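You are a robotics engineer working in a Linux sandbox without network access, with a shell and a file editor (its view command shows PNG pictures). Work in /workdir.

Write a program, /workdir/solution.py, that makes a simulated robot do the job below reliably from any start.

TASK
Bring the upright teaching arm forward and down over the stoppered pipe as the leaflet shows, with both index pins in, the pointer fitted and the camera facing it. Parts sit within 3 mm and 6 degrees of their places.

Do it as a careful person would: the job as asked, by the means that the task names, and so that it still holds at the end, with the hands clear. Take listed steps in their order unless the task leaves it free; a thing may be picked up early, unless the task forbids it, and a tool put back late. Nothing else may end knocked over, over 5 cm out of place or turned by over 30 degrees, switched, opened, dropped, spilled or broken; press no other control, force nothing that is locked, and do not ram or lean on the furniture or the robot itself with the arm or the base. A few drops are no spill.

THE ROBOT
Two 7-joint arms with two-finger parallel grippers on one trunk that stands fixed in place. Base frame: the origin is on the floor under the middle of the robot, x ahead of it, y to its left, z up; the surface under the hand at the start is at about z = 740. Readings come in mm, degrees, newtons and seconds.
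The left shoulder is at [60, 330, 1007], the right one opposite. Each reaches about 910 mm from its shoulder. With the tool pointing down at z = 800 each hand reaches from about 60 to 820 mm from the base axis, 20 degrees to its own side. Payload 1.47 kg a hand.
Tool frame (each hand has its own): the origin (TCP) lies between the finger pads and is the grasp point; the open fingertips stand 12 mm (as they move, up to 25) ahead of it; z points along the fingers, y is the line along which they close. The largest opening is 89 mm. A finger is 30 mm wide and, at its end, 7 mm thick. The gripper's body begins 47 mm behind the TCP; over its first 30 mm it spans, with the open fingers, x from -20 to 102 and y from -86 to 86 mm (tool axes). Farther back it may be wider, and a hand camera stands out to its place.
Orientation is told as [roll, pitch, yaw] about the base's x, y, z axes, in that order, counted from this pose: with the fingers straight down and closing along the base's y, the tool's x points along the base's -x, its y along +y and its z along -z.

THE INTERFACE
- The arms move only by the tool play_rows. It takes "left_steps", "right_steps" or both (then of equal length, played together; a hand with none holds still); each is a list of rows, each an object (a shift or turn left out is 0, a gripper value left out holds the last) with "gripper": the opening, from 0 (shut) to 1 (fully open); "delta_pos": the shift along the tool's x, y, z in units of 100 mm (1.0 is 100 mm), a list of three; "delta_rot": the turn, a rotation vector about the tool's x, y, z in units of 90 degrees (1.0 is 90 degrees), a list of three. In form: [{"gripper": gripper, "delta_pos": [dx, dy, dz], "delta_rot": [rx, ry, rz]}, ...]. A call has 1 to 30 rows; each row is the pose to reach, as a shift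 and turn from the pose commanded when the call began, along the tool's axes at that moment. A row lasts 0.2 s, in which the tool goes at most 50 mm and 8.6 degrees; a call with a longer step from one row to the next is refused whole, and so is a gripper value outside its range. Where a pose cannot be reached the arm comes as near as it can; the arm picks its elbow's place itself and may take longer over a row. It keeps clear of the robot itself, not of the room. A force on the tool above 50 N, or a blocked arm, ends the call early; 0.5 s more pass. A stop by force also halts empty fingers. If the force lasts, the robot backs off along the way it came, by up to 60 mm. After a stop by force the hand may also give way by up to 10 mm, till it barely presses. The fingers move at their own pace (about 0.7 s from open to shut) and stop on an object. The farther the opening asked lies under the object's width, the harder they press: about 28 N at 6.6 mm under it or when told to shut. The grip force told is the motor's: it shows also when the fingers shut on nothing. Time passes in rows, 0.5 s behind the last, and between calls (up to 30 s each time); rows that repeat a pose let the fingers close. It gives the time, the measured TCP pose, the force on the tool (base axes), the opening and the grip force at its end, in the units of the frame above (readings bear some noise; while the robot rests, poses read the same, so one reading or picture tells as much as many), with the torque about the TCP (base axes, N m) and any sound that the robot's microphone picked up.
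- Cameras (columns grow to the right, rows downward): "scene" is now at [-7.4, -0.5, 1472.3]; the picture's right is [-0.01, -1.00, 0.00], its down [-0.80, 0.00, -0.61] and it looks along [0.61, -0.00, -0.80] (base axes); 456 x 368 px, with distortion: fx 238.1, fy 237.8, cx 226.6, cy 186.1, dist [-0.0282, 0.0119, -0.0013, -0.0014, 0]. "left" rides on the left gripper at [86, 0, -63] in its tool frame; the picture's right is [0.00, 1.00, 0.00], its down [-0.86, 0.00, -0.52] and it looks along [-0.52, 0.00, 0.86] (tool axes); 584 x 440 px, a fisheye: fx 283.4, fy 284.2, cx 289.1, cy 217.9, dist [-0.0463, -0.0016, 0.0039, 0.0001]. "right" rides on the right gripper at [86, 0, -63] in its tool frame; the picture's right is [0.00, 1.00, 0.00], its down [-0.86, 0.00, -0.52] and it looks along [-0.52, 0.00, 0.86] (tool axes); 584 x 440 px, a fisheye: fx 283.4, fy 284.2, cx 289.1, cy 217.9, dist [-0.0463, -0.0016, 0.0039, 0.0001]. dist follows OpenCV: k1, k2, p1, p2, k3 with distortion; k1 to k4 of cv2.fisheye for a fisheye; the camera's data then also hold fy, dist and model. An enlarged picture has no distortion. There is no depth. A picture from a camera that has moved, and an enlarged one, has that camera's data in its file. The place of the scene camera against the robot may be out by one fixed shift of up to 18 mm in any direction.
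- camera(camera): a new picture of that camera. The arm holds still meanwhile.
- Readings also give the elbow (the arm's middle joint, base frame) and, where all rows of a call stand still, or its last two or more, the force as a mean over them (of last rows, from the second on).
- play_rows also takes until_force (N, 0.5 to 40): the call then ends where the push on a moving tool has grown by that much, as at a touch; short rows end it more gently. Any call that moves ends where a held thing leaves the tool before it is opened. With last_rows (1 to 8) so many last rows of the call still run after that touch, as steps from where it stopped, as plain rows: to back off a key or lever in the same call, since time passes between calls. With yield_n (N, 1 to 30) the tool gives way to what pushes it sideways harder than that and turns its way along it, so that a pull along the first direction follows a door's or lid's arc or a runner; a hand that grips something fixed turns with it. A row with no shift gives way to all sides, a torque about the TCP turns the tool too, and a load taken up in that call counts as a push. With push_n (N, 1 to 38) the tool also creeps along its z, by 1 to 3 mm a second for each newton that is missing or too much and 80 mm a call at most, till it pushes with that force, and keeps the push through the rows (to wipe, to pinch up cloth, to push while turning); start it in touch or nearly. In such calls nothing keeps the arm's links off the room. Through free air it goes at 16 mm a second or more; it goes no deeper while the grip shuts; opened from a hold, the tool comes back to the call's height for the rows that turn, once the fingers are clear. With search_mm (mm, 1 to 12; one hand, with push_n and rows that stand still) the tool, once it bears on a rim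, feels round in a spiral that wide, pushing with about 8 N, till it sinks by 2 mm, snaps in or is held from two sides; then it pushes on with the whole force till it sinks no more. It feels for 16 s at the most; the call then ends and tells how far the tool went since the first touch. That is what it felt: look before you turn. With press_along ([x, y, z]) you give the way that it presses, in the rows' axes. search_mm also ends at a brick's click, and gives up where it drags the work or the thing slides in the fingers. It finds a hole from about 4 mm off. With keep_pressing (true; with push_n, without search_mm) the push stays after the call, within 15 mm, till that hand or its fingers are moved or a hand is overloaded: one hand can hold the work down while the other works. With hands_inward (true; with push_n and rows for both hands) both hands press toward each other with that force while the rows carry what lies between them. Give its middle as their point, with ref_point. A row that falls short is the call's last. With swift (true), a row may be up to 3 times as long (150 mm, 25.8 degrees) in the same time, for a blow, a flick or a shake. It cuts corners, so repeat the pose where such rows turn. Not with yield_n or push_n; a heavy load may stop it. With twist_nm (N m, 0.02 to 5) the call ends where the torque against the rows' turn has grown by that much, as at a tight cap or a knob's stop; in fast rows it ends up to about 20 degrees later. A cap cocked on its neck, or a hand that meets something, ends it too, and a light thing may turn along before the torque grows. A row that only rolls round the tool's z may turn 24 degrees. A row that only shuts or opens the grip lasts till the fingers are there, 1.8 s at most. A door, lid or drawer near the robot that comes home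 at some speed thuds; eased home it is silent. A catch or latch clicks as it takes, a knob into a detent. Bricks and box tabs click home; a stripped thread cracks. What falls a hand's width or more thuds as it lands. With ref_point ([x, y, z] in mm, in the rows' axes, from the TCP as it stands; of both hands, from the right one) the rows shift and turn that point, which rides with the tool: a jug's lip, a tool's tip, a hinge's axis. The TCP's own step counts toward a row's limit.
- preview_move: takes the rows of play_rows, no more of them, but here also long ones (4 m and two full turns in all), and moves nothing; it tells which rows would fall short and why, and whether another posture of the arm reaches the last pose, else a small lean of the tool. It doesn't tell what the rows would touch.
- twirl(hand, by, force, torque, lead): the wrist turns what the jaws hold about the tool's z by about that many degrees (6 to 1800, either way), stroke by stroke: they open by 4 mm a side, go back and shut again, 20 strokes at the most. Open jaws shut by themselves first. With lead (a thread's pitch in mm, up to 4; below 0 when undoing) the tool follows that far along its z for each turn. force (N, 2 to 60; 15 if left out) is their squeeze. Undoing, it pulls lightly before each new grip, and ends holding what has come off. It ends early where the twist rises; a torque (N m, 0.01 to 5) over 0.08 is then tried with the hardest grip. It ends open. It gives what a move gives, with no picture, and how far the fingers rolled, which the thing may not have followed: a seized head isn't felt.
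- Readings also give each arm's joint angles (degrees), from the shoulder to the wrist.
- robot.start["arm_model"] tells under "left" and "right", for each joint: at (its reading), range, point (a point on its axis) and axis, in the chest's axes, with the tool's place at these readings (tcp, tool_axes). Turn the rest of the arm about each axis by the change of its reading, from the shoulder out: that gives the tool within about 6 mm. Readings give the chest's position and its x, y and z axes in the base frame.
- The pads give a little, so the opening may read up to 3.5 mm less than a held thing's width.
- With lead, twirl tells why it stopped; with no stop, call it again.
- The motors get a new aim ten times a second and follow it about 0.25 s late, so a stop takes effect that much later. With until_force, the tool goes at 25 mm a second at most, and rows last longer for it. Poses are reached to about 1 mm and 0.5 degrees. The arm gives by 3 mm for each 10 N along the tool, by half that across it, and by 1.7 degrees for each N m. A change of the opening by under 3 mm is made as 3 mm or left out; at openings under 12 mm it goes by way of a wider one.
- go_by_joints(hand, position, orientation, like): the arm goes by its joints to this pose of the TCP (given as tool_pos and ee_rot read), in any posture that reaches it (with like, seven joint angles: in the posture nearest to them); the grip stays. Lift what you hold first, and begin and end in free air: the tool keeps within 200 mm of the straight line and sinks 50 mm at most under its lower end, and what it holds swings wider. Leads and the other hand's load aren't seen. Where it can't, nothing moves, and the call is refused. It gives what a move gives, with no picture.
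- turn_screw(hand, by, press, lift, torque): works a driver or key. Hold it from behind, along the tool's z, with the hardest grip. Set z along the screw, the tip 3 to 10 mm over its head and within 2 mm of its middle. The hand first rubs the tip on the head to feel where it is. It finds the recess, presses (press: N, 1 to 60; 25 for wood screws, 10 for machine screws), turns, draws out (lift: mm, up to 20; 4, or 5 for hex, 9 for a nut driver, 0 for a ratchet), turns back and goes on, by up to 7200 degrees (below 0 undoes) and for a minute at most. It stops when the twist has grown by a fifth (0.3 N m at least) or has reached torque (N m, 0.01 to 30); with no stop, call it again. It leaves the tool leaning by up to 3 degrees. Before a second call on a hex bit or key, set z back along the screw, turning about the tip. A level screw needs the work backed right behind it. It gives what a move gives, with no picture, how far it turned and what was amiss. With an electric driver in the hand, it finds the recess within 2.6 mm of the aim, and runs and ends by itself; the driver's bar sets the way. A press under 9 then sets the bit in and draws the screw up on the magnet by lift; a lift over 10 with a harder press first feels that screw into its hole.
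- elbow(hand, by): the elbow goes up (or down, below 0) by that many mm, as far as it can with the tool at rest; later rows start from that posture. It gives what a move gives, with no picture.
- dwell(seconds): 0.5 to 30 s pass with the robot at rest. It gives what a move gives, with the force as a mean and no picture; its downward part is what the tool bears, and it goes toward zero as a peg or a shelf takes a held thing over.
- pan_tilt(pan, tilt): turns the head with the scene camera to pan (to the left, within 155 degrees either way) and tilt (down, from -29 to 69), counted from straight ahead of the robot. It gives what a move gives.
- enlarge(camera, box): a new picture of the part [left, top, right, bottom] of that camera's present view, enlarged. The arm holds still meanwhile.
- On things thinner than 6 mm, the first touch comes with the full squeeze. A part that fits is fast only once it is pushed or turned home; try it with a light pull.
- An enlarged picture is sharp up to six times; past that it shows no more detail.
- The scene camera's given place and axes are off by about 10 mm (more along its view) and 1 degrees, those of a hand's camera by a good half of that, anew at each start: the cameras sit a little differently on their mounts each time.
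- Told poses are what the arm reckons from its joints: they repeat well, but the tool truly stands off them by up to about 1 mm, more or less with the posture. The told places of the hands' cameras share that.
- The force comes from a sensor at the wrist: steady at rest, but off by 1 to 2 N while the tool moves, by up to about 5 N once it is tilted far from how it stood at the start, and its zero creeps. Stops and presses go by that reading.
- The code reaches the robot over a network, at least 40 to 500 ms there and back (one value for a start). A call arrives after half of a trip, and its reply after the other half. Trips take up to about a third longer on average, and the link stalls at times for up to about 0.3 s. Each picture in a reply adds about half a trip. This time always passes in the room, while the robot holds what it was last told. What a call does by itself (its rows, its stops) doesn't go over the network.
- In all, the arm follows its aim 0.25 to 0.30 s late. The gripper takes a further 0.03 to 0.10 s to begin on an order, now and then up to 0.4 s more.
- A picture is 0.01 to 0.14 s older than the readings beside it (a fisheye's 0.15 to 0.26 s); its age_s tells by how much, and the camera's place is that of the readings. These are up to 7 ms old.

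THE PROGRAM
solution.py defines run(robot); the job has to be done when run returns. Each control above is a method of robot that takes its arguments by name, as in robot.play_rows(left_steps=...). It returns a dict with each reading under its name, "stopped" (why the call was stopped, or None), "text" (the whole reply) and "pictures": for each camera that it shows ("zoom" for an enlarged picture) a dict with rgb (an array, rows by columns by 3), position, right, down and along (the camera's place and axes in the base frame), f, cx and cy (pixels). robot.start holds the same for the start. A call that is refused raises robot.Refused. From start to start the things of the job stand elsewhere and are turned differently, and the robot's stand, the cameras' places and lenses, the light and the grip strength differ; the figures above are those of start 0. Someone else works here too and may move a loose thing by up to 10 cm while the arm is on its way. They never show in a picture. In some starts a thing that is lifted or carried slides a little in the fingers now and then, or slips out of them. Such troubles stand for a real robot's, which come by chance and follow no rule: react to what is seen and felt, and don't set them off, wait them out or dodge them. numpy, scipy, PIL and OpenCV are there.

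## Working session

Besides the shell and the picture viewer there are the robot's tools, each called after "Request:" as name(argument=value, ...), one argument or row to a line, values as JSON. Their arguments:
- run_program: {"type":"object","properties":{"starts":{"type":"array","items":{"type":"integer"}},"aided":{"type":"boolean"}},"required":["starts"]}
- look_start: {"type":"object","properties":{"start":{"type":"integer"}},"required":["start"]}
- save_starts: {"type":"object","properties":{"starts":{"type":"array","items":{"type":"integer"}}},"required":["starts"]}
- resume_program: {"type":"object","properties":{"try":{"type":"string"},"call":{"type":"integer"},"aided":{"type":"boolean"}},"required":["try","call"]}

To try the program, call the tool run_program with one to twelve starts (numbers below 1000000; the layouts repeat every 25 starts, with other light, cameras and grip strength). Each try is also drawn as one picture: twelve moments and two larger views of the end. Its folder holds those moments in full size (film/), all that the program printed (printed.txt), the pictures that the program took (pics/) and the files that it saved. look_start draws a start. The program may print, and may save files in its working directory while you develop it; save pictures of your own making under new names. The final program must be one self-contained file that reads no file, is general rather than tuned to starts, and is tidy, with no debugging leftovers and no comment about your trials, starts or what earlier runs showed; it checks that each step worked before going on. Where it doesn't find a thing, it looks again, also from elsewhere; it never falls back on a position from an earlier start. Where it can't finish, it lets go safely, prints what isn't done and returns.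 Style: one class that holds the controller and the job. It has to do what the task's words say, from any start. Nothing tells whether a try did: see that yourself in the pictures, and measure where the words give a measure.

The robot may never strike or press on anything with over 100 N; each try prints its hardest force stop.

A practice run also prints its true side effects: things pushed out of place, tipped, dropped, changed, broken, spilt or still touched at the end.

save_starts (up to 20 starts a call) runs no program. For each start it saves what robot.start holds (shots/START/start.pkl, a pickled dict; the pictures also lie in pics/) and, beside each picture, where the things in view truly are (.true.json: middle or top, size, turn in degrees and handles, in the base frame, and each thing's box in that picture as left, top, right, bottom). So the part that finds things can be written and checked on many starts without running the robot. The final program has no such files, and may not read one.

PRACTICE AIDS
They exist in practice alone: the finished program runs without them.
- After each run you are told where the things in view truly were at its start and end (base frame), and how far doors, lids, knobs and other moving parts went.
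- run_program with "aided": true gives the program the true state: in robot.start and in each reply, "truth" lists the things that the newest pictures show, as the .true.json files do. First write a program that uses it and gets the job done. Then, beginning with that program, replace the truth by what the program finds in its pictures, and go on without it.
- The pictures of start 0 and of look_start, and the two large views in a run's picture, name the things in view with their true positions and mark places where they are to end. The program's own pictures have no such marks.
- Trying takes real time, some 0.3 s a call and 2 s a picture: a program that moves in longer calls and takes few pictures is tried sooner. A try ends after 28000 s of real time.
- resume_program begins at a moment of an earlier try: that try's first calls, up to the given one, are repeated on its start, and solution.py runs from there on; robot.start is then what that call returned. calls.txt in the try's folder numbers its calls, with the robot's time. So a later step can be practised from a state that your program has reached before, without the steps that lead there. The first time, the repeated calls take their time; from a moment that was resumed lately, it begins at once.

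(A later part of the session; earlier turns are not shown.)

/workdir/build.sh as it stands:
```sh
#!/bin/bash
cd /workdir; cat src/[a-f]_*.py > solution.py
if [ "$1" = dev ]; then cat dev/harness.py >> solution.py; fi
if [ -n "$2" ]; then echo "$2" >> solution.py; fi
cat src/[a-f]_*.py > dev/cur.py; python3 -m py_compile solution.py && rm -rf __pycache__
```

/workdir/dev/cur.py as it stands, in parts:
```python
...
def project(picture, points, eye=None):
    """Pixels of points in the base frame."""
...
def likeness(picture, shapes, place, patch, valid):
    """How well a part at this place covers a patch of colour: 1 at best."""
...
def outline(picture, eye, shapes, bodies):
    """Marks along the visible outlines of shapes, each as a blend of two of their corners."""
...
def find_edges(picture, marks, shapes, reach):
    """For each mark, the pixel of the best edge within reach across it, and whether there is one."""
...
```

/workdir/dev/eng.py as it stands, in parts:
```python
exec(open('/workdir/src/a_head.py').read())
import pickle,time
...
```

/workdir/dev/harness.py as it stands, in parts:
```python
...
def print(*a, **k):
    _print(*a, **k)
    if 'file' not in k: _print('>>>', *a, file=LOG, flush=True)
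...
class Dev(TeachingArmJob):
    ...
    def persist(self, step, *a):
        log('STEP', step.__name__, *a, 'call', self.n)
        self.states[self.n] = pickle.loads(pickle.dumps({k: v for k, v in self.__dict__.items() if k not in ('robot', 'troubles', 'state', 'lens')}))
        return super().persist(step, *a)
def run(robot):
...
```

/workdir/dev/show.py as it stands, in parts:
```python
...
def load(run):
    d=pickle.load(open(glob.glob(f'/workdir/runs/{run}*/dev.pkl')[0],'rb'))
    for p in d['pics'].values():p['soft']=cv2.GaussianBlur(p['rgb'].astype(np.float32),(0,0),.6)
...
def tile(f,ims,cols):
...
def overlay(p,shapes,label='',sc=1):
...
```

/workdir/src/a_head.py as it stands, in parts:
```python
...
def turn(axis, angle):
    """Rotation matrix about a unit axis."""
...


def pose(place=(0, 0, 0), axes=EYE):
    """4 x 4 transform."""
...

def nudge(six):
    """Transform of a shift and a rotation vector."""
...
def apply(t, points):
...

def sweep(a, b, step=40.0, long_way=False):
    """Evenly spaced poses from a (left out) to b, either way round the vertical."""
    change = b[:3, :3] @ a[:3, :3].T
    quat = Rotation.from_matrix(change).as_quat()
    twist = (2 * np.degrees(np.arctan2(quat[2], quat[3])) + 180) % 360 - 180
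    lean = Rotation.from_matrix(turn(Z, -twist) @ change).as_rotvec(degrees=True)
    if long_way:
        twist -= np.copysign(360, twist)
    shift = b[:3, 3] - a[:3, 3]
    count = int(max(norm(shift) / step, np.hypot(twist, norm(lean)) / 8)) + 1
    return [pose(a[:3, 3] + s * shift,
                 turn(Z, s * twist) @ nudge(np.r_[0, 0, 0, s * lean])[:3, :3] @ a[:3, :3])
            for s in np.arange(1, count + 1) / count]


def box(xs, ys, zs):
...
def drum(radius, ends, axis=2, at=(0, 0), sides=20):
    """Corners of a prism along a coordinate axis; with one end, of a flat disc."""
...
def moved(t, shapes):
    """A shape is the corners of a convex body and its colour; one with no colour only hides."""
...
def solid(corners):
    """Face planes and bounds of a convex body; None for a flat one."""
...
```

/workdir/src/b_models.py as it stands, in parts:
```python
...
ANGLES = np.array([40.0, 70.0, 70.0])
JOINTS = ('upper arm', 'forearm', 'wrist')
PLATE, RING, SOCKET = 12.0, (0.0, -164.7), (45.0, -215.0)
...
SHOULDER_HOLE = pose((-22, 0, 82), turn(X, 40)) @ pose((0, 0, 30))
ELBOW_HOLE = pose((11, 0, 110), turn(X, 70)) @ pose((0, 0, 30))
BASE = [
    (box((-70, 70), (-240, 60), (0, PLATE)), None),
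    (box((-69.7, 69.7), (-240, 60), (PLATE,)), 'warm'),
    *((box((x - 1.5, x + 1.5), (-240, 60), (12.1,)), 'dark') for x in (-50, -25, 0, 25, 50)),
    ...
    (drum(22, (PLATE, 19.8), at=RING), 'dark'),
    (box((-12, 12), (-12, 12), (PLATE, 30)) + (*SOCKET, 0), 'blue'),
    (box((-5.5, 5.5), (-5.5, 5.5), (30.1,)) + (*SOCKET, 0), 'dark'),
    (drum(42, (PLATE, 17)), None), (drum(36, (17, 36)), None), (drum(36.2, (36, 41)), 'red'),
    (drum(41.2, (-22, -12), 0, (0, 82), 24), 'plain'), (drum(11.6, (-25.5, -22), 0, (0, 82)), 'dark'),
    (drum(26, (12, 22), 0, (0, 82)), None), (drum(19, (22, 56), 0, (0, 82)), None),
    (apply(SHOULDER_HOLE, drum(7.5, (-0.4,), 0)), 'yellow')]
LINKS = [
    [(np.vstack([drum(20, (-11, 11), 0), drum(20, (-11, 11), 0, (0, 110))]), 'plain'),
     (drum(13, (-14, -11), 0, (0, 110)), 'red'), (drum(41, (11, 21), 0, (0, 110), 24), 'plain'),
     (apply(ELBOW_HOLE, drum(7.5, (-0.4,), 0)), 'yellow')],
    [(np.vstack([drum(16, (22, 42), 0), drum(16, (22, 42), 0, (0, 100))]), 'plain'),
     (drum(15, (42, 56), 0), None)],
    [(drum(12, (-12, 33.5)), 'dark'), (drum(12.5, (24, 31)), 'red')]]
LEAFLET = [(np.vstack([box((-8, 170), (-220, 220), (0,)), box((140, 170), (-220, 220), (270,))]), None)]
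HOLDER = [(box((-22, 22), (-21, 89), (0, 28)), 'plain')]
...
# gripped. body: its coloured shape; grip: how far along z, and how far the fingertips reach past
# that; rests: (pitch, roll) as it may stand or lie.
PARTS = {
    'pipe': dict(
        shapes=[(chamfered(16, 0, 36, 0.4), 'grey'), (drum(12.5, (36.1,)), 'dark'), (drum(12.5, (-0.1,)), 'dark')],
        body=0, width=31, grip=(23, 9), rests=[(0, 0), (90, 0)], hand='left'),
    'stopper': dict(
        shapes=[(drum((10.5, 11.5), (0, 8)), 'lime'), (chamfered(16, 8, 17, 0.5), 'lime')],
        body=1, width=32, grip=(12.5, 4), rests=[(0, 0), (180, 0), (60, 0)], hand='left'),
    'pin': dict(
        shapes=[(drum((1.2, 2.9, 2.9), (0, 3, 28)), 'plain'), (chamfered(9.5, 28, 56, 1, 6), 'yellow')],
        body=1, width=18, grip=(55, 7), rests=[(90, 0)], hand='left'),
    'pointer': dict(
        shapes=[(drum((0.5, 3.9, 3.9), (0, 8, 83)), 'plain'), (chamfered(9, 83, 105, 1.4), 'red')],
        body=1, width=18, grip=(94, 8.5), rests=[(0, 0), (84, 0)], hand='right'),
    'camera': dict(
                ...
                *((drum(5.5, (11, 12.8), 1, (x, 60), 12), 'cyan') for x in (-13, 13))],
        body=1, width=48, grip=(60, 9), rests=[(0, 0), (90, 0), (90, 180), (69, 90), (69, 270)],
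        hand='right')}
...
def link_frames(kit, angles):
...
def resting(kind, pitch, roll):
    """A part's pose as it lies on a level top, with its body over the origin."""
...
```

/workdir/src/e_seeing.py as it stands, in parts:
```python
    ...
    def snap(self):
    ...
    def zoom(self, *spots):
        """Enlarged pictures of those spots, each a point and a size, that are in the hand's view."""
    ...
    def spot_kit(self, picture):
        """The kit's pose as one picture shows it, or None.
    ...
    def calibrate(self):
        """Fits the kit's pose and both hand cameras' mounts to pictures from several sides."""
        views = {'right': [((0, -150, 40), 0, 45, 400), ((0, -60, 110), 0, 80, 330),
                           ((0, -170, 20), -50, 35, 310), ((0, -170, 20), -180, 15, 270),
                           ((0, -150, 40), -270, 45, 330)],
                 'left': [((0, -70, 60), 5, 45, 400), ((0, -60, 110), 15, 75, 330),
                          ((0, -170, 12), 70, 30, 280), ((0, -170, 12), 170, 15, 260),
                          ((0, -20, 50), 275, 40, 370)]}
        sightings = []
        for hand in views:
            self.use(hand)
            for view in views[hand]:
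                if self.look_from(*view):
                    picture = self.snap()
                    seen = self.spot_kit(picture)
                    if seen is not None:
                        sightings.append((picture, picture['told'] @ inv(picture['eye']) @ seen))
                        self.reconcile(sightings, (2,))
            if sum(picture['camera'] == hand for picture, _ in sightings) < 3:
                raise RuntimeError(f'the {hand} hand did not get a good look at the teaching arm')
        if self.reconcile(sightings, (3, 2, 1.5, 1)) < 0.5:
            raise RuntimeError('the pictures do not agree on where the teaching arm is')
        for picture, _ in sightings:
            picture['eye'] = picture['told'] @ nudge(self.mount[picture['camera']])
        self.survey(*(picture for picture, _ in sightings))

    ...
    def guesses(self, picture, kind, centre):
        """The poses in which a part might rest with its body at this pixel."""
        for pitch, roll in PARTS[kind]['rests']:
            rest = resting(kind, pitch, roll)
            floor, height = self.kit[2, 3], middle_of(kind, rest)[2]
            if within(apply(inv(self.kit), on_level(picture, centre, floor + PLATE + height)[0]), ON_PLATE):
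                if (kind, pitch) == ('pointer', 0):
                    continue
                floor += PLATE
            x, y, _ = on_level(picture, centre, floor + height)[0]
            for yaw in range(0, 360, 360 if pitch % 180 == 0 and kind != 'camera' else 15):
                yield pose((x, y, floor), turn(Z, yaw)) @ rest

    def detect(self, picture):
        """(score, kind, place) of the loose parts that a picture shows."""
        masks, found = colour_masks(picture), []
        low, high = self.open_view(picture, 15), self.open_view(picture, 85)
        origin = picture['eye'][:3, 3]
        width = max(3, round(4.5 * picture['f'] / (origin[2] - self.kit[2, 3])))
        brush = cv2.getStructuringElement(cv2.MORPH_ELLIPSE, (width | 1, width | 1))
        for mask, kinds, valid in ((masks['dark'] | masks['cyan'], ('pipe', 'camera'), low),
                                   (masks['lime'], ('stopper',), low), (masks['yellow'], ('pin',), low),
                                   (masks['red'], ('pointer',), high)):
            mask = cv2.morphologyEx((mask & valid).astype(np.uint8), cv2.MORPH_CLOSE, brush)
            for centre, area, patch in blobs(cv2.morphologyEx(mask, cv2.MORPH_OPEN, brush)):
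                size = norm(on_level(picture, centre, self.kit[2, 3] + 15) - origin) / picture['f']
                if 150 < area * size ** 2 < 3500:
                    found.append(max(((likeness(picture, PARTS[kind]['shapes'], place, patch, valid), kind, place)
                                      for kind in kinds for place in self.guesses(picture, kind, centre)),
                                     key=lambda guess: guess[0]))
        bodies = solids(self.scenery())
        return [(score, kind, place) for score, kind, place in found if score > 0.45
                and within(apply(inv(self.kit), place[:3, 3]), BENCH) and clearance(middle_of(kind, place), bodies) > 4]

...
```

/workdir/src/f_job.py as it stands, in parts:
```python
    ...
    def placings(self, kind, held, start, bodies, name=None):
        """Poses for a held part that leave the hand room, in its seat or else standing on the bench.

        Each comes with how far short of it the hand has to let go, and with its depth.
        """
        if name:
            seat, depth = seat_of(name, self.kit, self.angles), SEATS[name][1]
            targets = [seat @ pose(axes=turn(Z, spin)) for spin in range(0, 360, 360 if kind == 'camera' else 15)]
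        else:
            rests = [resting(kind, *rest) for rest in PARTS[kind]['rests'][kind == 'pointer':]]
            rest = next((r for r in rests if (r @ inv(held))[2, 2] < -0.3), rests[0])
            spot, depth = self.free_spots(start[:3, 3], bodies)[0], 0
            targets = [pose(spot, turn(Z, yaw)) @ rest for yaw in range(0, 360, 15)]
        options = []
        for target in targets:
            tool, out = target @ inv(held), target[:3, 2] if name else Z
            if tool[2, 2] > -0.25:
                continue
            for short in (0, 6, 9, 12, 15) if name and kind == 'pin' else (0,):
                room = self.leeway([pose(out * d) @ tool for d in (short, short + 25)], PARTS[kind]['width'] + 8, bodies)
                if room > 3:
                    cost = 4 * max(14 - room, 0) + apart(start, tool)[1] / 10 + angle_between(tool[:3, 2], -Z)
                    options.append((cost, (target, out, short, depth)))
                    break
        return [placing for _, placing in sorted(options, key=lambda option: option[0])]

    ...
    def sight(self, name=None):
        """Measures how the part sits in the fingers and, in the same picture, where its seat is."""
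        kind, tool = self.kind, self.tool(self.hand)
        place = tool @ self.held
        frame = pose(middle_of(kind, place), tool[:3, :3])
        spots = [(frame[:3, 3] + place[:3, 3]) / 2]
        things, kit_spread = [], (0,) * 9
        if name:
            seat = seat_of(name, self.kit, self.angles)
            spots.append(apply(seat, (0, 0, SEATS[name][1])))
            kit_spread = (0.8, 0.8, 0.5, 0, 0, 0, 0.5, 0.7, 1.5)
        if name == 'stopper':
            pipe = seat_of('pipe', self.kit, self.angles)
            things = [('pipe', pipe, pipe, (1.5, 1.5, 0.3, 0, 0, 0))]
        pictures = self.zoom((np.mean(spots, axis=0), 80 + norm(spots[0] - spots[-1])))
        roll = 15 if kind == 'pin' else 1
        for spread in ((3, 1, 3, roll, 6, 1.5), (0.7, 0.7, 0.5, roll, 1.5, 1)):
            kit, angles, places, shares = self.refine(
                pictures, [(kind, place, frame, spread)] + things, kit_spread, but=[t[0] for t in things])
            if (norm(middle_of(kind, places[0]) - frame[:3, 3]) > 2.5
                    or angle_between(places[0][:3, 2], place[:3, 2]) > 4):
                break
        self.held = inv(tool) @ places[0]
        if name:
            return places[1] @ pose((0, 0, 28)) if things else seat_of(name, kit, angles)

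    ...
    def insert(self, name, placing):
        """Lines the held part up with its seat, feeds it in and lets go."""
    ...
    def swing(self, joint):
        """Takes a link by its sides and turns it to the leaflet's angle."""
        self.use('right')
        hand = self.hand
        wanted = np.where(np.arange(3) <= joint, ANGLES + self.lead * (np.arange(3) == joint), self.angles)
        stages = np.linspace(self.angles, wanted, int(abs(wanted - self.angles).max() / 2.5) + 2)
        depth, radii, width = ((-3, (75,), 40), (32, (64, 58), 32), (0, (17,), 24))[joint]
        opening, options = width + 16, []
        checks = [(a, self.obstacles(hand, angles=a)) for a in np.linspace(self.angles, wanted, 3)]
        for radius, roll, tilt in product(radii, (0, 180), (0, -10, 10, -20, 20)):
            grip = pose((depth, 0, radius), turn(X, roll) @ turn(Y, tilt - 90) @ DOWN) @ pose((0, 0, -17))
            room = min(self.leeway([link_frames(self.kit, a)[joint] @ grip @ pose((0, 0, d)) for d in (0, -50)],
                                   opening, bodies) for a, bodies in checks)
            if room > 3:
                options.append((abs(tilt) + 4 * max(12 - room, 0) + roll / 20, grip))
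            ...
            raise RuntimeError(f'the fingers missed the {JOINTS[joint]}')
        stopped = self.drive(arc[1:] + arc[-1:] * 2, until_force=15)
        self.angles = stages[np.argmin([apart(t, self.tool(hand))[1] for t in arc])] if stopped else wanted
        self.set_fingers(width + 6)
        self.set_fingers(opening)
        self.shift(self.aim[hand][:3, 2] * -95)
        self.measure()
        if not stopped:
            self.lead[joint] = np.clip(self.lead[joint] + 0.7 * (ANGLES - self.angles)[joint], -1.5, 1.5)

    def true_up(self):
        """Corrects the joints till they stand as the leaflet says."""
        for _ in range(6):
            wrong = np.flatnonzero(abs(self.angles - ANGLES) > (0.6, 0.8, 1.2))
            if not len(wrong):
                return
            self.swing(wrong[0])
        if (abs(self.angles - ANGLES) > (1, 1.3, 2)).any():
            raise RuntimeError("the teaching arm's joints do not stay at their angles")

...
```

View /workdir/m.png

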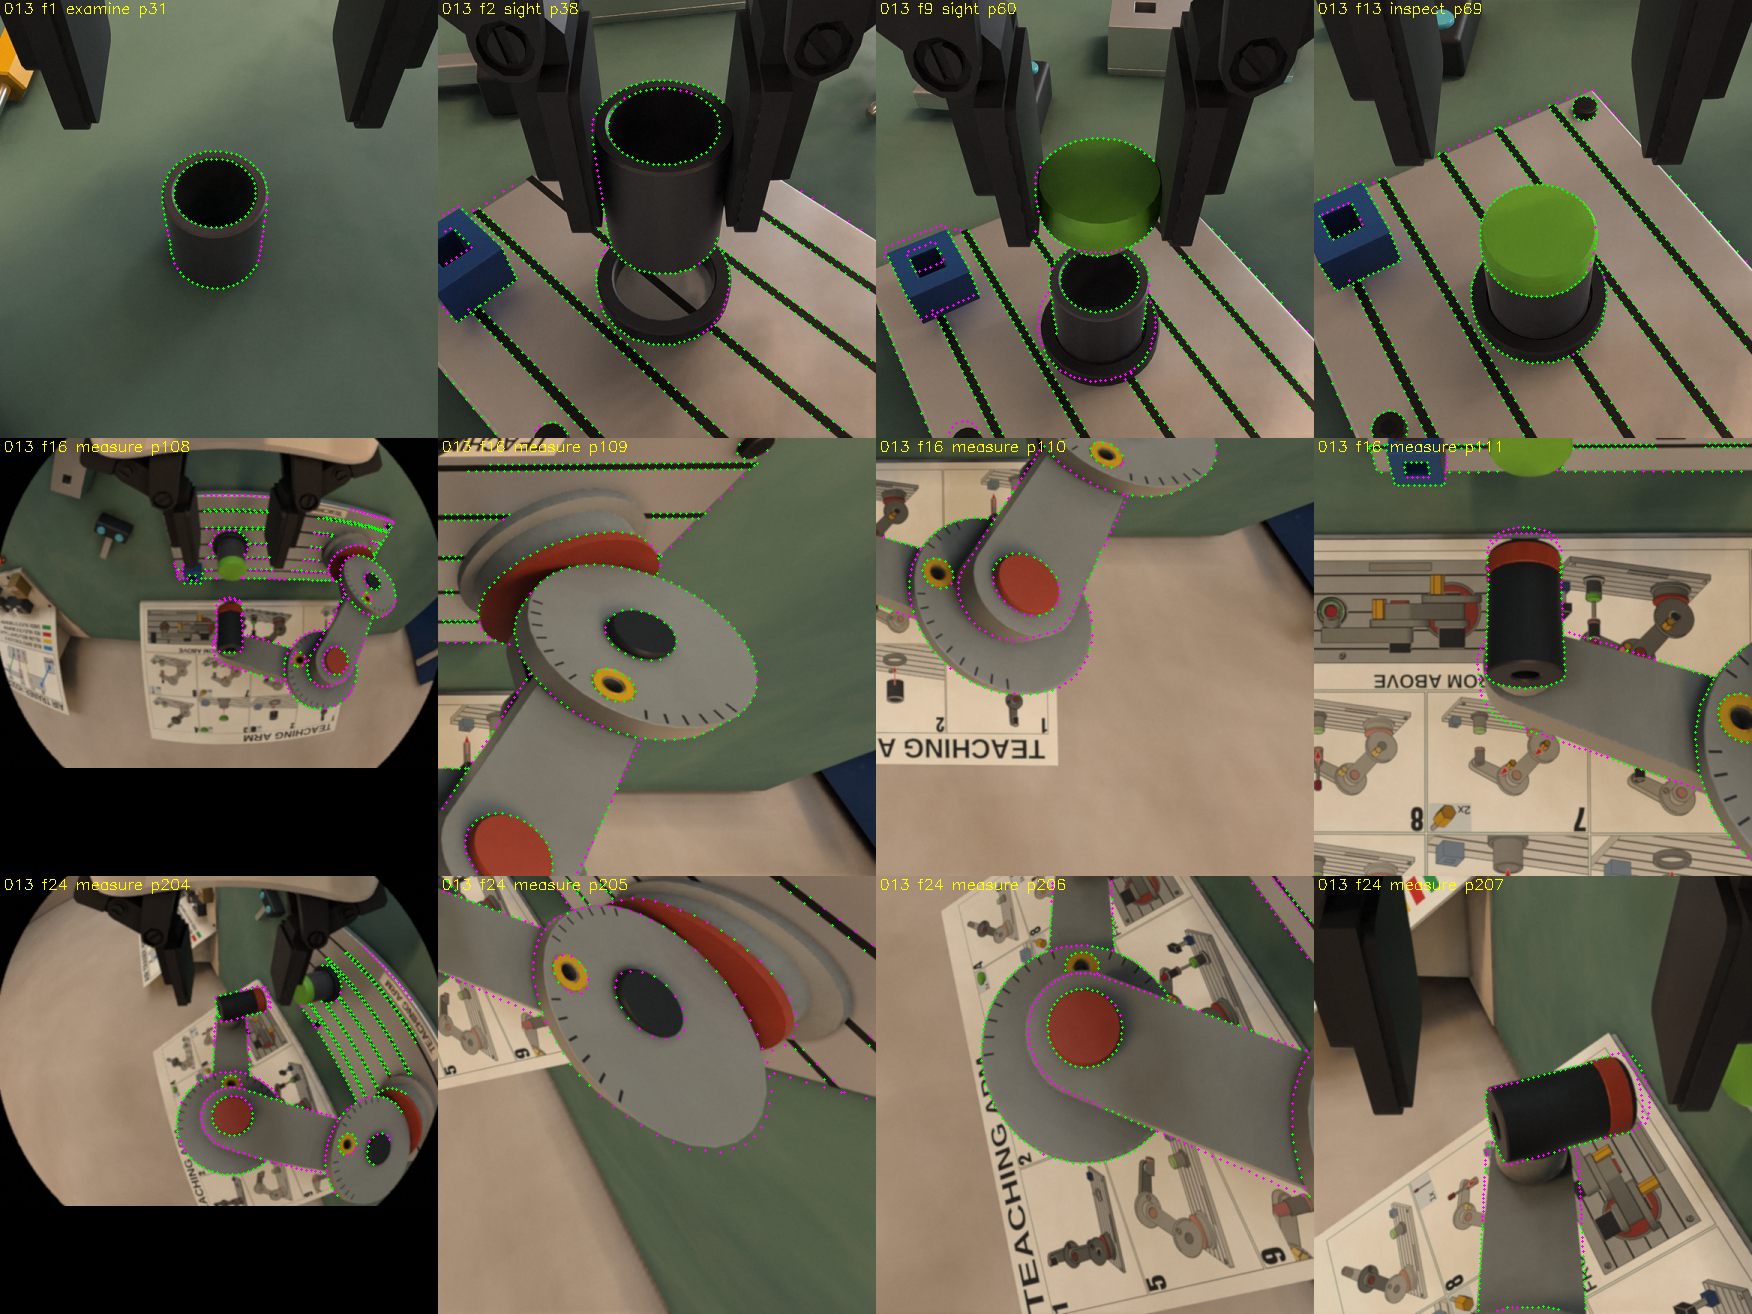

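```bash
cd /workdir; cat > /tmp/t.py <<'E'
import sys;sys.path.insert(0,'/workdir/dev')
from show import *
d=load('013')
for n in (6,31,38,204,205,206):
    p=d['pics'][n];print(n,p['f'],p['cx'],p['cy'],p['rgb'].shape,p.get('model'),[k for k in p]) if n in(6,205) else print(n,p['f'],p['cx'],p['cy'])
    if 'tool' in p:print((inv(p['tool'])@p['told'])[:3].T.ravel())
E
python3 /tmp/t.py
```

```text
6 461.1 220.4 198.4 (373, 456, 3) None ['position', 'right', 'down', 'along', 'f', 'cx', 'cy', 'age_s', 'rgb', 'camera', 'told', 'eye', 'fingers', 'n', 'truth', 'soft']
31 718.0 285.9 282.0
[  0.     1.    -0.    -0.86   0.    -0.52  -0.52   0.     0.86  85.03  -0.53 -63.75]
38 639.8 281.3 167.1
[ -0.     1.     0.    -0.86  -0.    -0.52  -0.52  -0.     0.86  85.07  -0.66 -64.  ]
204 283.4 289.1 217.9
[ -0.     1.    -0.    -0.86  -0.    -0.52  -0.52   0.     0.86  84.47   0.1  -63.32]
205 300.0 643.1 643.1 (584, 584, 3) None ['position', 'right', 'down', 'along', 'f', 'cx', 'cy', 'age_s', 'rgb', 'camera', 'told', 'eye', 'fingers', 'n', 'truth', 'tool', 'opening', 'soft']
[ -0.     1.    -0.    -0.86  -0.    -0.52  -0.52   0.     0.86  84.44   0.01 -63.22]
206 487.9 333.4 559.3
[ -0.     1.    -0.    -0.86  -0.    -0.52  -0.52   0.     0.86  84.44   0.01 -63.22]
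```

```bash
cd /workdir; cat > dev/bundle.py <<'E'
import sys,time;sys.path.insert(0,'/workdir/dev')
from show import *
def true_angles(p):
    a=[next((t['now'] for t in p['truth'] if t['name'].endswith(w) and 'now' in t),None) for w in JOINTS];return a
def bundle(pics,P,S,model,reaches,groups,shift=.5,rot=.08):
    """P dict of params, S dict of spreads; model(P,p)->(shapes,eye)"""
    keys=[k for k in P if S.get(k,1)>0];P0=dict(P);G=sorted(set(groups));n=len(keys)
    x=np.zeros(n+6*len(G));sp=np.r_[[S.get(k,1) for k in keys],np.tile([shift]*3+[rot]*3,len(G))]
    def get(x,i):
        Q=dict(P0);Q.update({k:P0[k]+v for k,v in zip(keys,x)});sh,eye=model(Q,pics[i]);g=n+6*G.index(groups[i])
        return sh,pose(x[g:g+3])@eye@nudge(np.r_[0,0,0,x[g+3:g+6]]),Q
    for reach in reaches:
        rows=[];R=[];F=[];SZ=[];SH=[]
        for i,p in enumerate(pics):
            sh,eye,_=get(x,i);m=outline(p,eye,sh,[solid(c) for c,_ in sh])
            if not len(m['size']):continue
            e,f=find_edges(p,m,sh,reach)
            def miss(x):
                sh,eye,_=get(x,i);c=np.vstack([c for c,_ in sh]);pt=c[m['first']]*(1-m['blend'])+c[m['second']]*m['blend']
                return ((project(p,pt,eye)-e)*m['normal']).sum(1)*m['size']
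            r=miss(x);J=np.zeros((len(r),len(x)));g=n+6*G.index(groups[i])
            for k in list(range(n))+list(range(g,g+6)):
                y=x.copy();y[k]+=.01;J[:,k]=(miss(y)-r)/.01
            rows.append(J);R.append(r);F.append(f);SZ.append(m['size']);SH.append(m['shape'])
        J,r,f,sz,shp=np.vstack(rows),*map(np.concatenate,(R,F,SZ,SH));st=np.zeros(len(x))
        for _ in range(12):
            o=(r+J@st)/np.maximum(reach/4,sz/2);w=f/(1+o**2)**2/np.maximum(sz,.15)**2/10
            st=-np.linalg.solve(J.T@(w[:,None]*J)+np.diag(sp**-2),J.T@(w*r)+x/sp**2)
        x+=st;hit=f&(abs(r+J@st)<np.maximum(.5,.8*sz));print('reach',reach,'share %.3f'%hit.mean())
    print('per shape',(np.bincount(shp,hit)/np.maximum(np.bincount(shp),1)).round(2))
    for k,g in enumerate(G):print(g,x[n+6*k:n+6*k+6],end='; ')
    print();return lambda i:get(x,i)
E
cat > dev/t_kit.py <<'E'
from bundle import *
d=load('013');N=[8,10,13,15,20,22,24,26,38,47,69,82,83,84,85,95,96,97,98,108,109,110,111,120,121,122,123,204,205,206,207]
N=[n for n in N if n in d['pics']];pics=[d['pics'][n] for n in N];groups=[max(g for g in (8,10,13,15,20,22,24,26,38,47,69,82,95,108,120,204) if g<=n) for n in N]
last=[0,0,0]
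for n,p in sorted(d['pics'].items()):
    last=[a if a is not None else b for a,b in zip(true_angles(p),last)] if p.get('truth') else last;p['ang']=last
P=dict(kx=623,ky=160,kz=740,kyaw=0,**{f'l{k}':v for k,v in enumerate(d['mount']['left'])},**{f'r{k}':v for k,v in enumerate(d['mount']['right'])},
 px=69.7,py0=-240,py1=60,sw=1.5,scx=60,scy0=-230,scy1=50,scy2=-150,scr=5,sch=15.5,ringy=-164.7,ringR=22,ringH=19.8,ringr=17,sox=45,soy=-215,soa=12,soH=30,soh=5.5,
 tR=36.2,t0=36,t1=41,dR=41.2,d0=-22,d1=-12,hR=11.6,h0=-25.5,bR=7.5,br=3.6,b0=-.4,uw=20,u0=-11,u1=11,eR=13,e0=-14,fR=41,f0=11,f1=21,aw=16,aw2=16,a0=22,a1=42,wR=12,w0=-12,w1=30,bandR=12.3,band0=24,band1=30,wx=0,wr=4.6)
S=dict(kx=.4,ky=.4,kz=.4,kyaw=.05,**{h+str(k):(3 if k<3 else .5) for h in 'lr' for k in range(6)})
def model(Q,p):
    g=type('Q',(),Q);kit=pose((g.kx,g.ky,g.kz),turn(Z,g.kyaw))
    SH=pose((g.d0,0,82),turn(X,40))@pose((0,0,30));EH=pose((g.f0,0,110),turn(X,70))@pose((0,0,30))
    B=[(box((-70,70),(-240,60),(0,12)),None),(box((-g.px,g.px),(g.py0,g.py1),(12,)),'warm'),*((box((x-g.sw,x+g.sw),(-240,60),(12.1,)),'dark') for x in(-50,-25,0,25,50)),
     *((drum(g.scr,(12,g.sch),at=at,sides=12),'dark') for at in((-g.scx,g.scy1),(-g.scx,g.scy0),(g.scx,g.scy1),(g.scx,g.scy2))),
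     (drum(g.ringR,(12,g.ringH),at=(0,g.ringy)),'dark'),(box((-g.soa,g.soa),(-g.soa,g.soa),(12,g.soH))+(g.sox,g.soy,0),'blue'),(box((-g.soh,g.soh),(-g.soh,g.soh),(g.soH+.1,))+(g.sox,g.soy,0),'dark'),
     (drum(42,(12,17)),None),(drum(36,(17,36)),None),(drum(g.tR,(g.t0,g.t1)),'red'),(drum(g.dR,(g.d0,g.d1),0,(0,82),24),'plain'),(drum(g.hR,(g.h0,g.d0),0,(0,82)),'dark'),
     (drum(26,(12,22),0,(0,82)),None),(drum(19,(22,56),0,(0,82)),None),(apply(SH,drum(g.bR,(g.b0,),0)),'yellow'),(apply(SH,drum(g.br,(g.b0-.1,),0)),'dark')]
    if p['n']>=38:B.append((drum(16,(12+(p['n']==38)*30,50+(p['n']>60)*8+(p['n']==38)*30),at=(0,g.ringy)),None))
    L=[[(np.vstack([drum(g.uw,(g.u0,g.u1),0),drum(g.uw,(g.u0,g.u1),0,(0,110))]),'plain'),(drum(g.eR,(g.e0,g.u0),0,(0,110)),'red'),(drum(g.fR,(g.f0,g.f1),0,(0,110),24),'plain'),(apply(EH,drum(g.bR,(g.b0,),0)),'yellow'),(apply(EH,drum(g.br,(g.b0-.1,),0)),'dark')],
     [(np.vstack([drum(g.aw,(g.a0,g.a1),0),drum(g.aw2,(g.a0,g.a1),0,(0,100))]),'plain'),(drum(15,(42,56),0),None)],
     [(drum(g.wR,(g.w0,g.w1),at=(g.wx,0)),'dark'),(drum(g.bandR,(g.band0,g.band1),at=(g.wx,0)),'red'),(drum(g.wr,(g.w0-.1,),at=(g.wx,0)),'dark')]]
    fr=[kit]+link_frames(kit,p['ang']);h=p['camera'][0]
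    return [s for t,sh in zip(fr,[B]+L) for s in moved(t,sh)],p['told']@nudge(np.array([Q[h+str(k)] for k in range(6)]))
get=bundle(pics,P,S,model,(4,3,2,1.5,1,.8),groups)
Q=get(0)[2];print({k:round(float(v),2) for k,v in Q.items()})
tile('/workdir/m.png',[overlay(dict(pics[i],eye=get(i)[1]),get(i)[0],str(N[i]),.75) for i in range(len(N)) if N[i] in (47,84,85,97,98,110,111,205)],4)
E
cd dev; time python3 t_kit.py
```

```text
reach 4 share 0.699
reach 3 share 0.721
reach 2 share 0.719
reach 1.5 share 0.722
reach 1 share 0.724
reach 0.8 share 0.725
per shape [0.   0.5  0.83 0.8  0.8  0.85 0.81 0.62 0.75 0.67 0.74 0.76 0.77 0.78 0.   0.   0.77 0.66 0.77 0.   0.   0.83 0.73 0.36 0.32 0.85 0.78 0.88 0.84 0.89 0.62 0.81 0.61 0.84]
8 [-0.04  0.04 -0.02  0.01  0.01 -0.  ]; 10 [-0.05  0.1  -0.04  0.01  0.01  0.01]; 13 [-0.49  0.04  0.12 -0.06 -0.   -0.02]; 15 [-0.15  0.03  0.03 -0.01  0.02 -0.  ]; 20 [-0.03 -0.08 -0.08  0.02 -0.01  0.  ]; 22 [ 0.04 -0.08 -0.05  0.01 -0.01  0.  ]; 24 [ 0.3  -0.06 -0.02 -0.   -0.03 -0.01]; 26 [ 0.28 -0.04  0.04  0.03 -0.    0.01]; 38 [ 0.22 -0.06  0.09  0.    0.02 -0.01]; 47 [ 0.25 -0.11 -0.01 -0.    0.02  0.01]; 69 [-0.19 -0.51  0.13 -0.05  0.02 -0.  ]; 82 [0.22 0.22 0.36 0.01 0.02 0.01]; 95 [-0.01  0.08 -0.01  0.01  0.   -0.02]; 108 [-0.03  0.68 -0.25 -0.01 -0.04  0.03]; 120 [ 0.16  0.44 -0.08  0.04  0.01 -0.  ]; 204 [-0.1   0.41 -0.11  0.01 -0.03  0.  ]; 
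{'kx': 622.78, 'ky': 159.29, 'kz': 739.95, 'kyaw': 0.0, 'l0': 2.04, 'l1': -1.88, 'l2': -5.96, 'l3': 0.59, 'l4': -0.51, 'l5': 0.37, 'r0': 5.8, 'r1': -3.23, 'r2': -5.52, 'r3': -0.05, 'r4': 0.93, 'r5': 0.42, 'px': 69.8, 'py0': -238.63, 'py1': 59.98, 'sw': 1.51, 'scx': 59.98, 'scy0': -229.72, 'scy1': 50.15, 'scy2': -149.78, 'scr': 4.97, 'sch': 15.61, 'ringy': -164.4, 'ringR': 21.99, 'ringH': 19.7, 'ringr': 17.0, 'sox': 45.02, 'soy': -214.81, 'soa': 11.89, 'soH': 29.59, 'soh': 5.41, 'tR': 36.15, 't0': 35.92, 't1': 41.04, 'dR': 41.22, 'd0': -22.03, 'd1': -12.28, 'hR': 11.91, 'h0': -25.4, 'bR': 7.49, 'br': 3.69, 'b0': -0.64, 'uw': 20.15, 'u0': -11.92, 'u1': 11.04, 'eR': 12.84, 'e0': -14.19, 'fR': 41.03, 'f0': 11.25, 'f1': 20.73, 'aw': 17.89, 'aw2': 14.07, 'a0': 21.94, 'a1': 41.66, 'wR': 11.86, 'w0': -11.69, 'w1': 29.68, 'bandR': 12.22, 'band0': 23.91, 'band1': 29.03, 'wx': -0.42, 'wr': 4.36}
real	0m26.865s
user	0m28.161s
sys	0m0.231s
```

View /workdir/m.png

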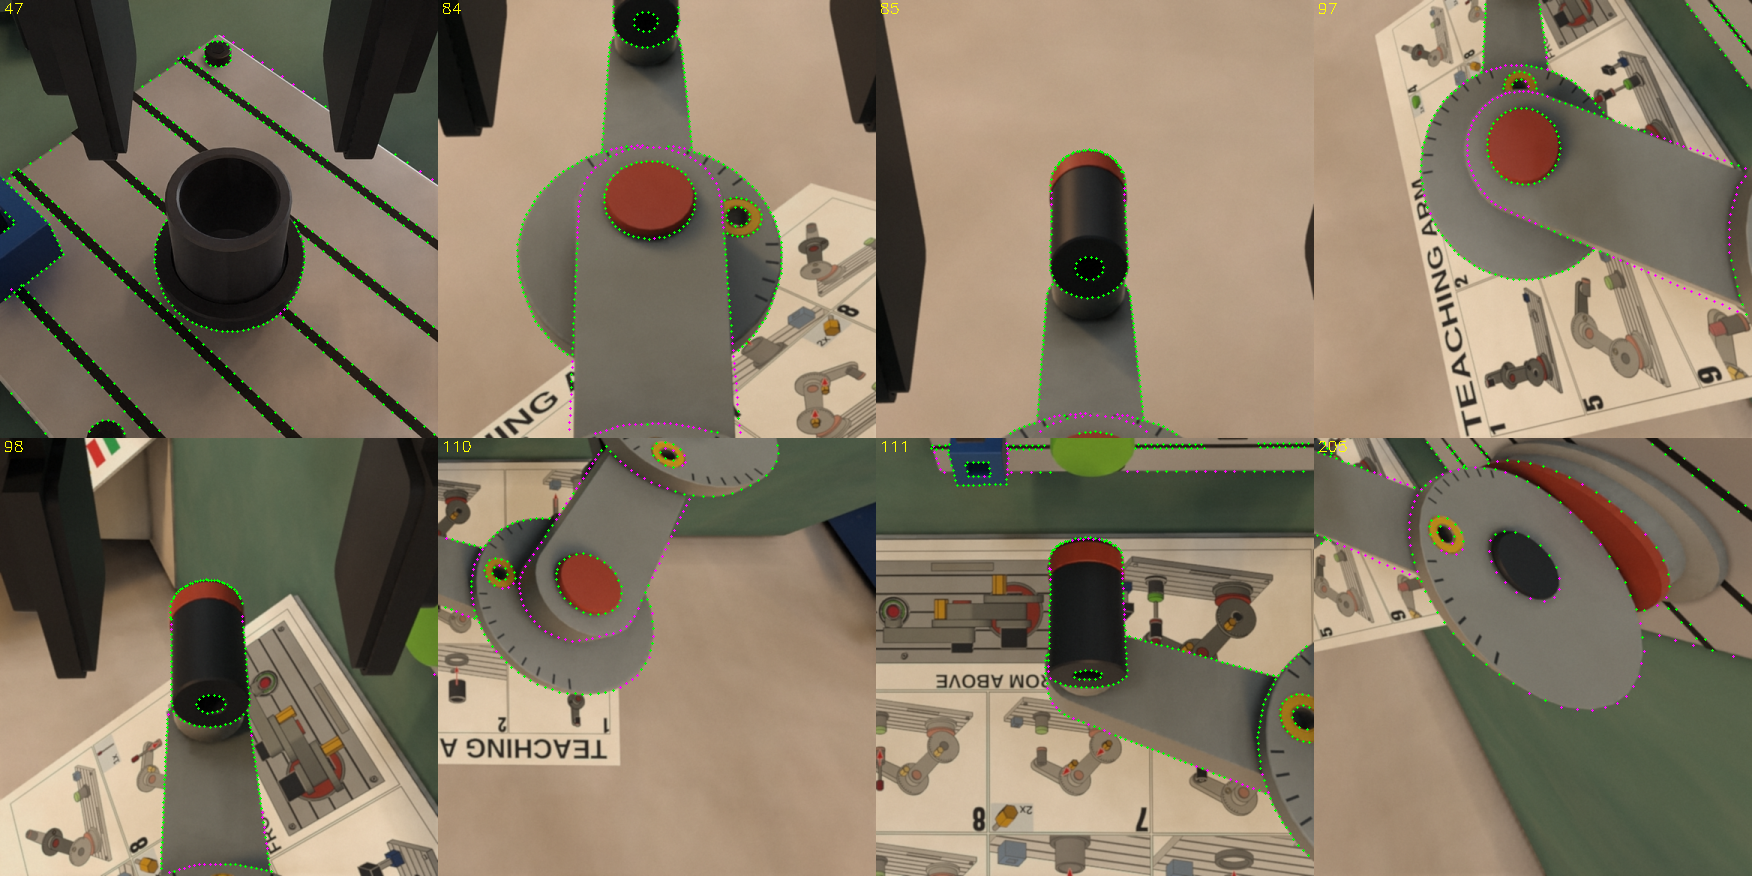

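```bash
cd /workdir; python3 - <<'E'
s=open('src/a_head.py').read()
a=s.index("def sweep"); b=s.index("def box")
s=s[:a]+'''def sweep(a, b, step=40.0, long_way=False):
    """Evenly spaced poses from a (left out) to b, rolling either way round the tool's z."""
    change = a[:3, :3].T @ b[:3, :3]
    quat = Rotation.from_matrix(change).as_quat()
    roll = (2 * np.degrees(np.arctan2(quat[2], quat[3])) + 180) % 360 - 180
    lean = Rotation.from_matrix(change @ turn(Z, -roll)).as_rotvec(degrees=True)
    if long_way:
        roll -= np.copysign(360, roll)
    shift = b[:3, 3] - a[:3, 3]
    count = int(max(norm(shift) / step, np.hypot(roll, norm(lean)) / 8)) + 1
    return [pose(a[:3, 3] + s * shift, a[:3, :3] @ nudge(np.r_[0, 0, 0, s * lean])[:3, :3] @ turn(Z, s * roll))
            for s in np.arange(1, count + 1) / count]


'''+s[b:]
open('src/a_head.py','w').write(s)
s=open('src/b_models.py').read()
s=s.replace("(box((-69.7, 69.7), (-240, 60), (PLATE,)), 'warm')","(box((-69.8, 69.8), (-239, 60), (PLATE,)), 'warm')")
s=s.replace("(drum(11.6, (-25.5, -22), 0, (0, 82)), 'dark')","(drum(11.9, (-25.4, -22), 0, (0, 82)), 'dark')")
s=s.replace("    (apply(SHOULDER_HOLE, drum(7.5, (-0.4,), 0)), 'yellow')]","    *moved(SHOULDER_HOLE, BUSHING)]")
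s=s.replace("BASE = [","BUSHING = [(drum(7.5, (-0.6,), 0), 'yellow'), (drum(3.7, (-0.7,), 0), 'dark')]\nBASE = [")
a=s.index("LINKS = ["); b=s.index("LEAFLET =")
s=s[:a]+'''LINKS = [
    [(np.vstack([drum(20, (-12, 11), 0), drum(20, (-12, 11), 0, (0, 110))]), 'plain'),
     (drum(12.9, (-14.2, -12), 0, (0, 110)), 'red'), (drum(41, (11.1, 21), 0, (0, 110), 24), 'plain'),
     *moved(ELBOW_HOLE, BUSHING)],
    [(np.vstack([drum(18, (22, 42), 0), drum(14, (22, 42), 0, (0, 100))]), 'plain'),
     (drum(15, (42, 56), 0), None), (drum(11, (10, 22), 0, (0, 100)), None)],
    [(drum(11.9, (-11.8, 29.7)), 'dark'), (drum(12.2, (24, 29)), 'red'), (drum(4.5, (-12,)), 'dark')]]
'''+s[b:]
s=s.replace("(box((-12, 12), (-12, 12), (PLATE, 30)) + (*SOCKET, 0), 'blue')","(box((-11.9, 11.9), (-11.9, 11.9), (PLATE, 29.7)) + (*SOCKET, 0), 'blue')")
s=s.replace("(box((-5.5, 5.5), (-5.5, 5.5), (30.1,))","(box((-5.5, 5.5), (-5.5, 5.5), (29.9,))")
open('src/b_models.py','w').write(s)

s=open('src/e_seeing.py').read()
a=s.index("        views = {'right'"); b=s.index("        sightings = []")
s=s[:a]+"""        near = (20, -190, 15)
        views = {'right': [((0, -150, 40), 0, 45, 400), ((0, -60, 110), 0, 80, 330), (near, -70, 31, 165),
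                           ((0, -170, 20), -180, 15, 270), (near, -250, 31, 165), ((0, -150, 40), -270, 45, 330)],
                 'left': [((0, -70, 60), 5, 45, 400), ((0, -60, 110), 15, 75, 330), (near, 70, 31, 165),
                          ((0, -170, 12), 170, 15, 260), (near, 250, 31, 165), ((0, -20, 50), 275, 40, 370)]}
"""+s[b:]
s=s.replace("""                    picture = self.snap()
                    seen = self.spot_kit(picture)""","""                    picture = self.zoom((apply(self.kit, near), 150))[0] if view[0] == near else self.snap()
                    seen = self.spot_kit(picture)""")
s=s.replace("""        for pitch, roll in PARTS[kind]['rests']:
            rest = resting(kind, pitch, roll)""","""        for pitch, roll, odds in PARTS[kind]['rests']:
            rest = resting(kind, pitch, roll)""")
s=s.replace("yield pose((x, y, floor), turn(Z, yaw)) @ rest","yield odds, pose((x, y, floor), turn(Z, yaw)) @ rest")
s=s.replace('"""The poses in which a part might rest with its body at this pixel."""','"""The odds and the poses in which a part might rest with its body at this pixel."""')
s=s.replace("""                    found.append(max(((likeness(picture, PARTS[kind]['shapes'], place, patch, valid), kind, place)
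                                      for kind in kinds for place in self.guesses(picture, kind, centre)),""","""                    found.append(max(((odds * likeness(picture, PARTS[kind]['shapes'], place, patch, valid), kind, place)
                                      for kind in kinds for odds, place in self.guesses(picture, kind, centre)),""")
open('src/e_seeing.py','w').write(s)
s=open('src/b_models.py').read()
s=s.replace("rests=[(0, 0), (90, 0)], hand","rests=[(0, 0, 1), (90, 0, 0.85)], hand")
s=s.replace("rests=[(0, 0), (180, 0), (60, 0)]","rests=[(0, 0, 1), (180, 0, 0.88), (60, 0, 0.85)]")
s=s.replace("rests=[(90, 0)]","rests=[(90, 0, 1)]")
s=s.replace("rests=[(0, 0), (84, 0)]","rests=[(0, 0, 1), (84, 0, 0.9)]")
s=s.replace("rests=[(0, 0), (90, 0), (90, 180), (69, 90), (69, 270)]","rests=[(0, 0, 1), (90, 0, 1), (90, 180, 0.9), (69, 90, 0.85), (69, 270, 0.85)]")
s=s.replace("rests: (pitch, roll) as it may stand or lie.","rests: (pitch, roll, odds) as it may stand or lie.")
open('src/b_models.py','w').write(s)

s=open('src/f_job.py').read()
s=s.replace("rests = [resting(kind, *rest) for rest in","rests = [resting(kind, *rest[:2]) for rest in")
s=s.replace("(0.8, 0.8, 0.5, 0, 0, 0, 0.5, 0.7, 1.5)","KIT_PLAY")
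s=s.replace("for spread in ((3, 1, 3, roll, 6, 1.5), (0.7, 0.7, 0.5, roll, 1.5, 1)):","for spread in ((3, 1.5, 3, roll, 6, 1.5), (0.7, 1.5, 0.5, roll, 1.5, 1)):")
s=s.replace("""        stages = np.linspace(self.angles, wanted, int(abs(wanted - self.angles).max() / 2.5) + 2)
""","""        run_up = wanted - 4 * EYE[joint]  # always ending the same way round makes the lag repeat
        stages = np.vstack([np.linspace(self.angles, run_up, int(abs(run_up - self.angles).max() / 2.5) + 2),
                            np.linspace(run_up, wanted, 3)[1:]])
""")
s=s.replace("np.clip(self.lead[joint] + 0.7 * (ANGLES - self.angles)[joint], -1.5, 1.5)","np.clip(self.lead[joint] + 0.9 * (ANGLES - self.angles)[joint], -3, 3)")
s=s.replace("self.swing(wrong[0])","self.swing(wrong[-1])")
s=s.replace("(32, (64, 58), 32)","(32, (64, 58), 31.5)")
open('src/f_job.py','w').write(s)
s=open('src/b_models.py').read()
s=s.replace("JOINTS = ('upper","KIT_PLAY = (1.2, 1.2, 0.7, 0, 0, 0, 0.5, 0.7, 1.5)  # how far a close look may move the kit and its joints\nJOINTS = ('upper")
open('src/b_models.py','w').write(s)
s=open('dev/harness.py').read()
s=s.replace("if k not in ('robot', 'troubles', 'state', 'lens')}))","if k not in ('robot', 'troubles', 'state', 'lens')}))\n        self.states[self.n]['state'] = {k: v for k, v in self.state.items() if k not in ('pictures', 'text')}")
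open('dev/harness.py','w').write(s)
E
./build.sh dev
```

```text
(no output)
```

Request:
run_program(
  starts=[1],
  aided=true,
)

```text
start 1: the program ran to its end; ended at 413 s after 190 calls; force stops 0; side effects: none; picture: runs/014_start1/film.png
truly, at the start (base frame, mm): index pin middle [474.0, 78.0, 748.0], turned -52.0 degrees; index pin middle [462.0, -7.0, 748.0], turned -89.0 degrees; practice pipe middle [462.0, 191.0, 758.0], turned 160.0 degrees; pipe stopper middle [663.0, 287.0, 748.0], turned 131.0 degrees; mast camera middle [605.0, -164.0, 752.0], turned 142.0 degrees; teach pointer middle [439.0, -132.0, 797.0], turned -125.0 degrees; teaching wrist middle [627.0, 160.0, 1039.0], turned to -0.0 degrees (shut -10.0, open 95.0); tool holder middle [466.0, -151.0, 754.0], turned -125.0 degrees; teaching forearm middle [657.0, 160.0, 973.0], turned to -0.0 degrees (shut -10.0, open 95.0); teaching upper arm middle [628.0, 160.0, 896.0], turned to -0.0 degrees (shut -10.0, open 55.0)
truly, at the end (base frame, mm): index pin middle [617.0, 60.0, 892.0], turned -89.0 degrees; index pin middle [600.0, 141.0, 845.0], turned -91.0 degrees; practice pipe middle [624.0, -4.0, 770.0], turned 139.0 degrees; pipe stopper middle [624.0, -4.0, 788.0], turned 131.0 degrees; mast camera middle [605.0, -164.0, 752.0], turned 142.0 degrees; teach pointer middle [439.0, -132.0, 797.0], turned -125.0 degrees; yellow hose plug middle [468.0, -509.0, 747.0], turned 90.0 degrees; green hose plug middle [510.0, -485.0, 747.0], turned 90.0 degrees; blue hose plug middle [552.0, -509.0, 747.0], turned 90.0 degrees; tool holder middle [466.0, -151.0, 754.0], turned -125.0 degrees; teaching upper arm middle [628.0, 112.0, 878.0], turned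 to 40.7 degrees (shut -10.0, open 55.0); red hose plug middle [594.0, -485.0, 747.0], turned 90.0 degrees
truly, parts that move: teaching wrist turns from -10 (shut) to 95 (open) degrees: -0 at the start, -0 to 69.8 on the way, 68.9 at the end; teaching forearm turns from -10 (shut) to 95 (open) degrees: -0 at the start, -0.1 to 71.2 on the way, 70.9 at the end; teaching upper arm turns from -10 (shut) to 55 (open) degrees: -0 at the start, -0 to 40.8 on the way, 40.7 at the end
Trying again: the elbow pin is not in its seat.
Trying again: the pin lies out of reach.
Trying again: the pin lies out of reach.
Trying again: the pin lies out of reach.
Trying again: the pin lies out of reach.
Giving up: the pin lies out of reach. Not done: elbow pin, pointer, camera.
real 263s, robot 413s, 190 calls
```

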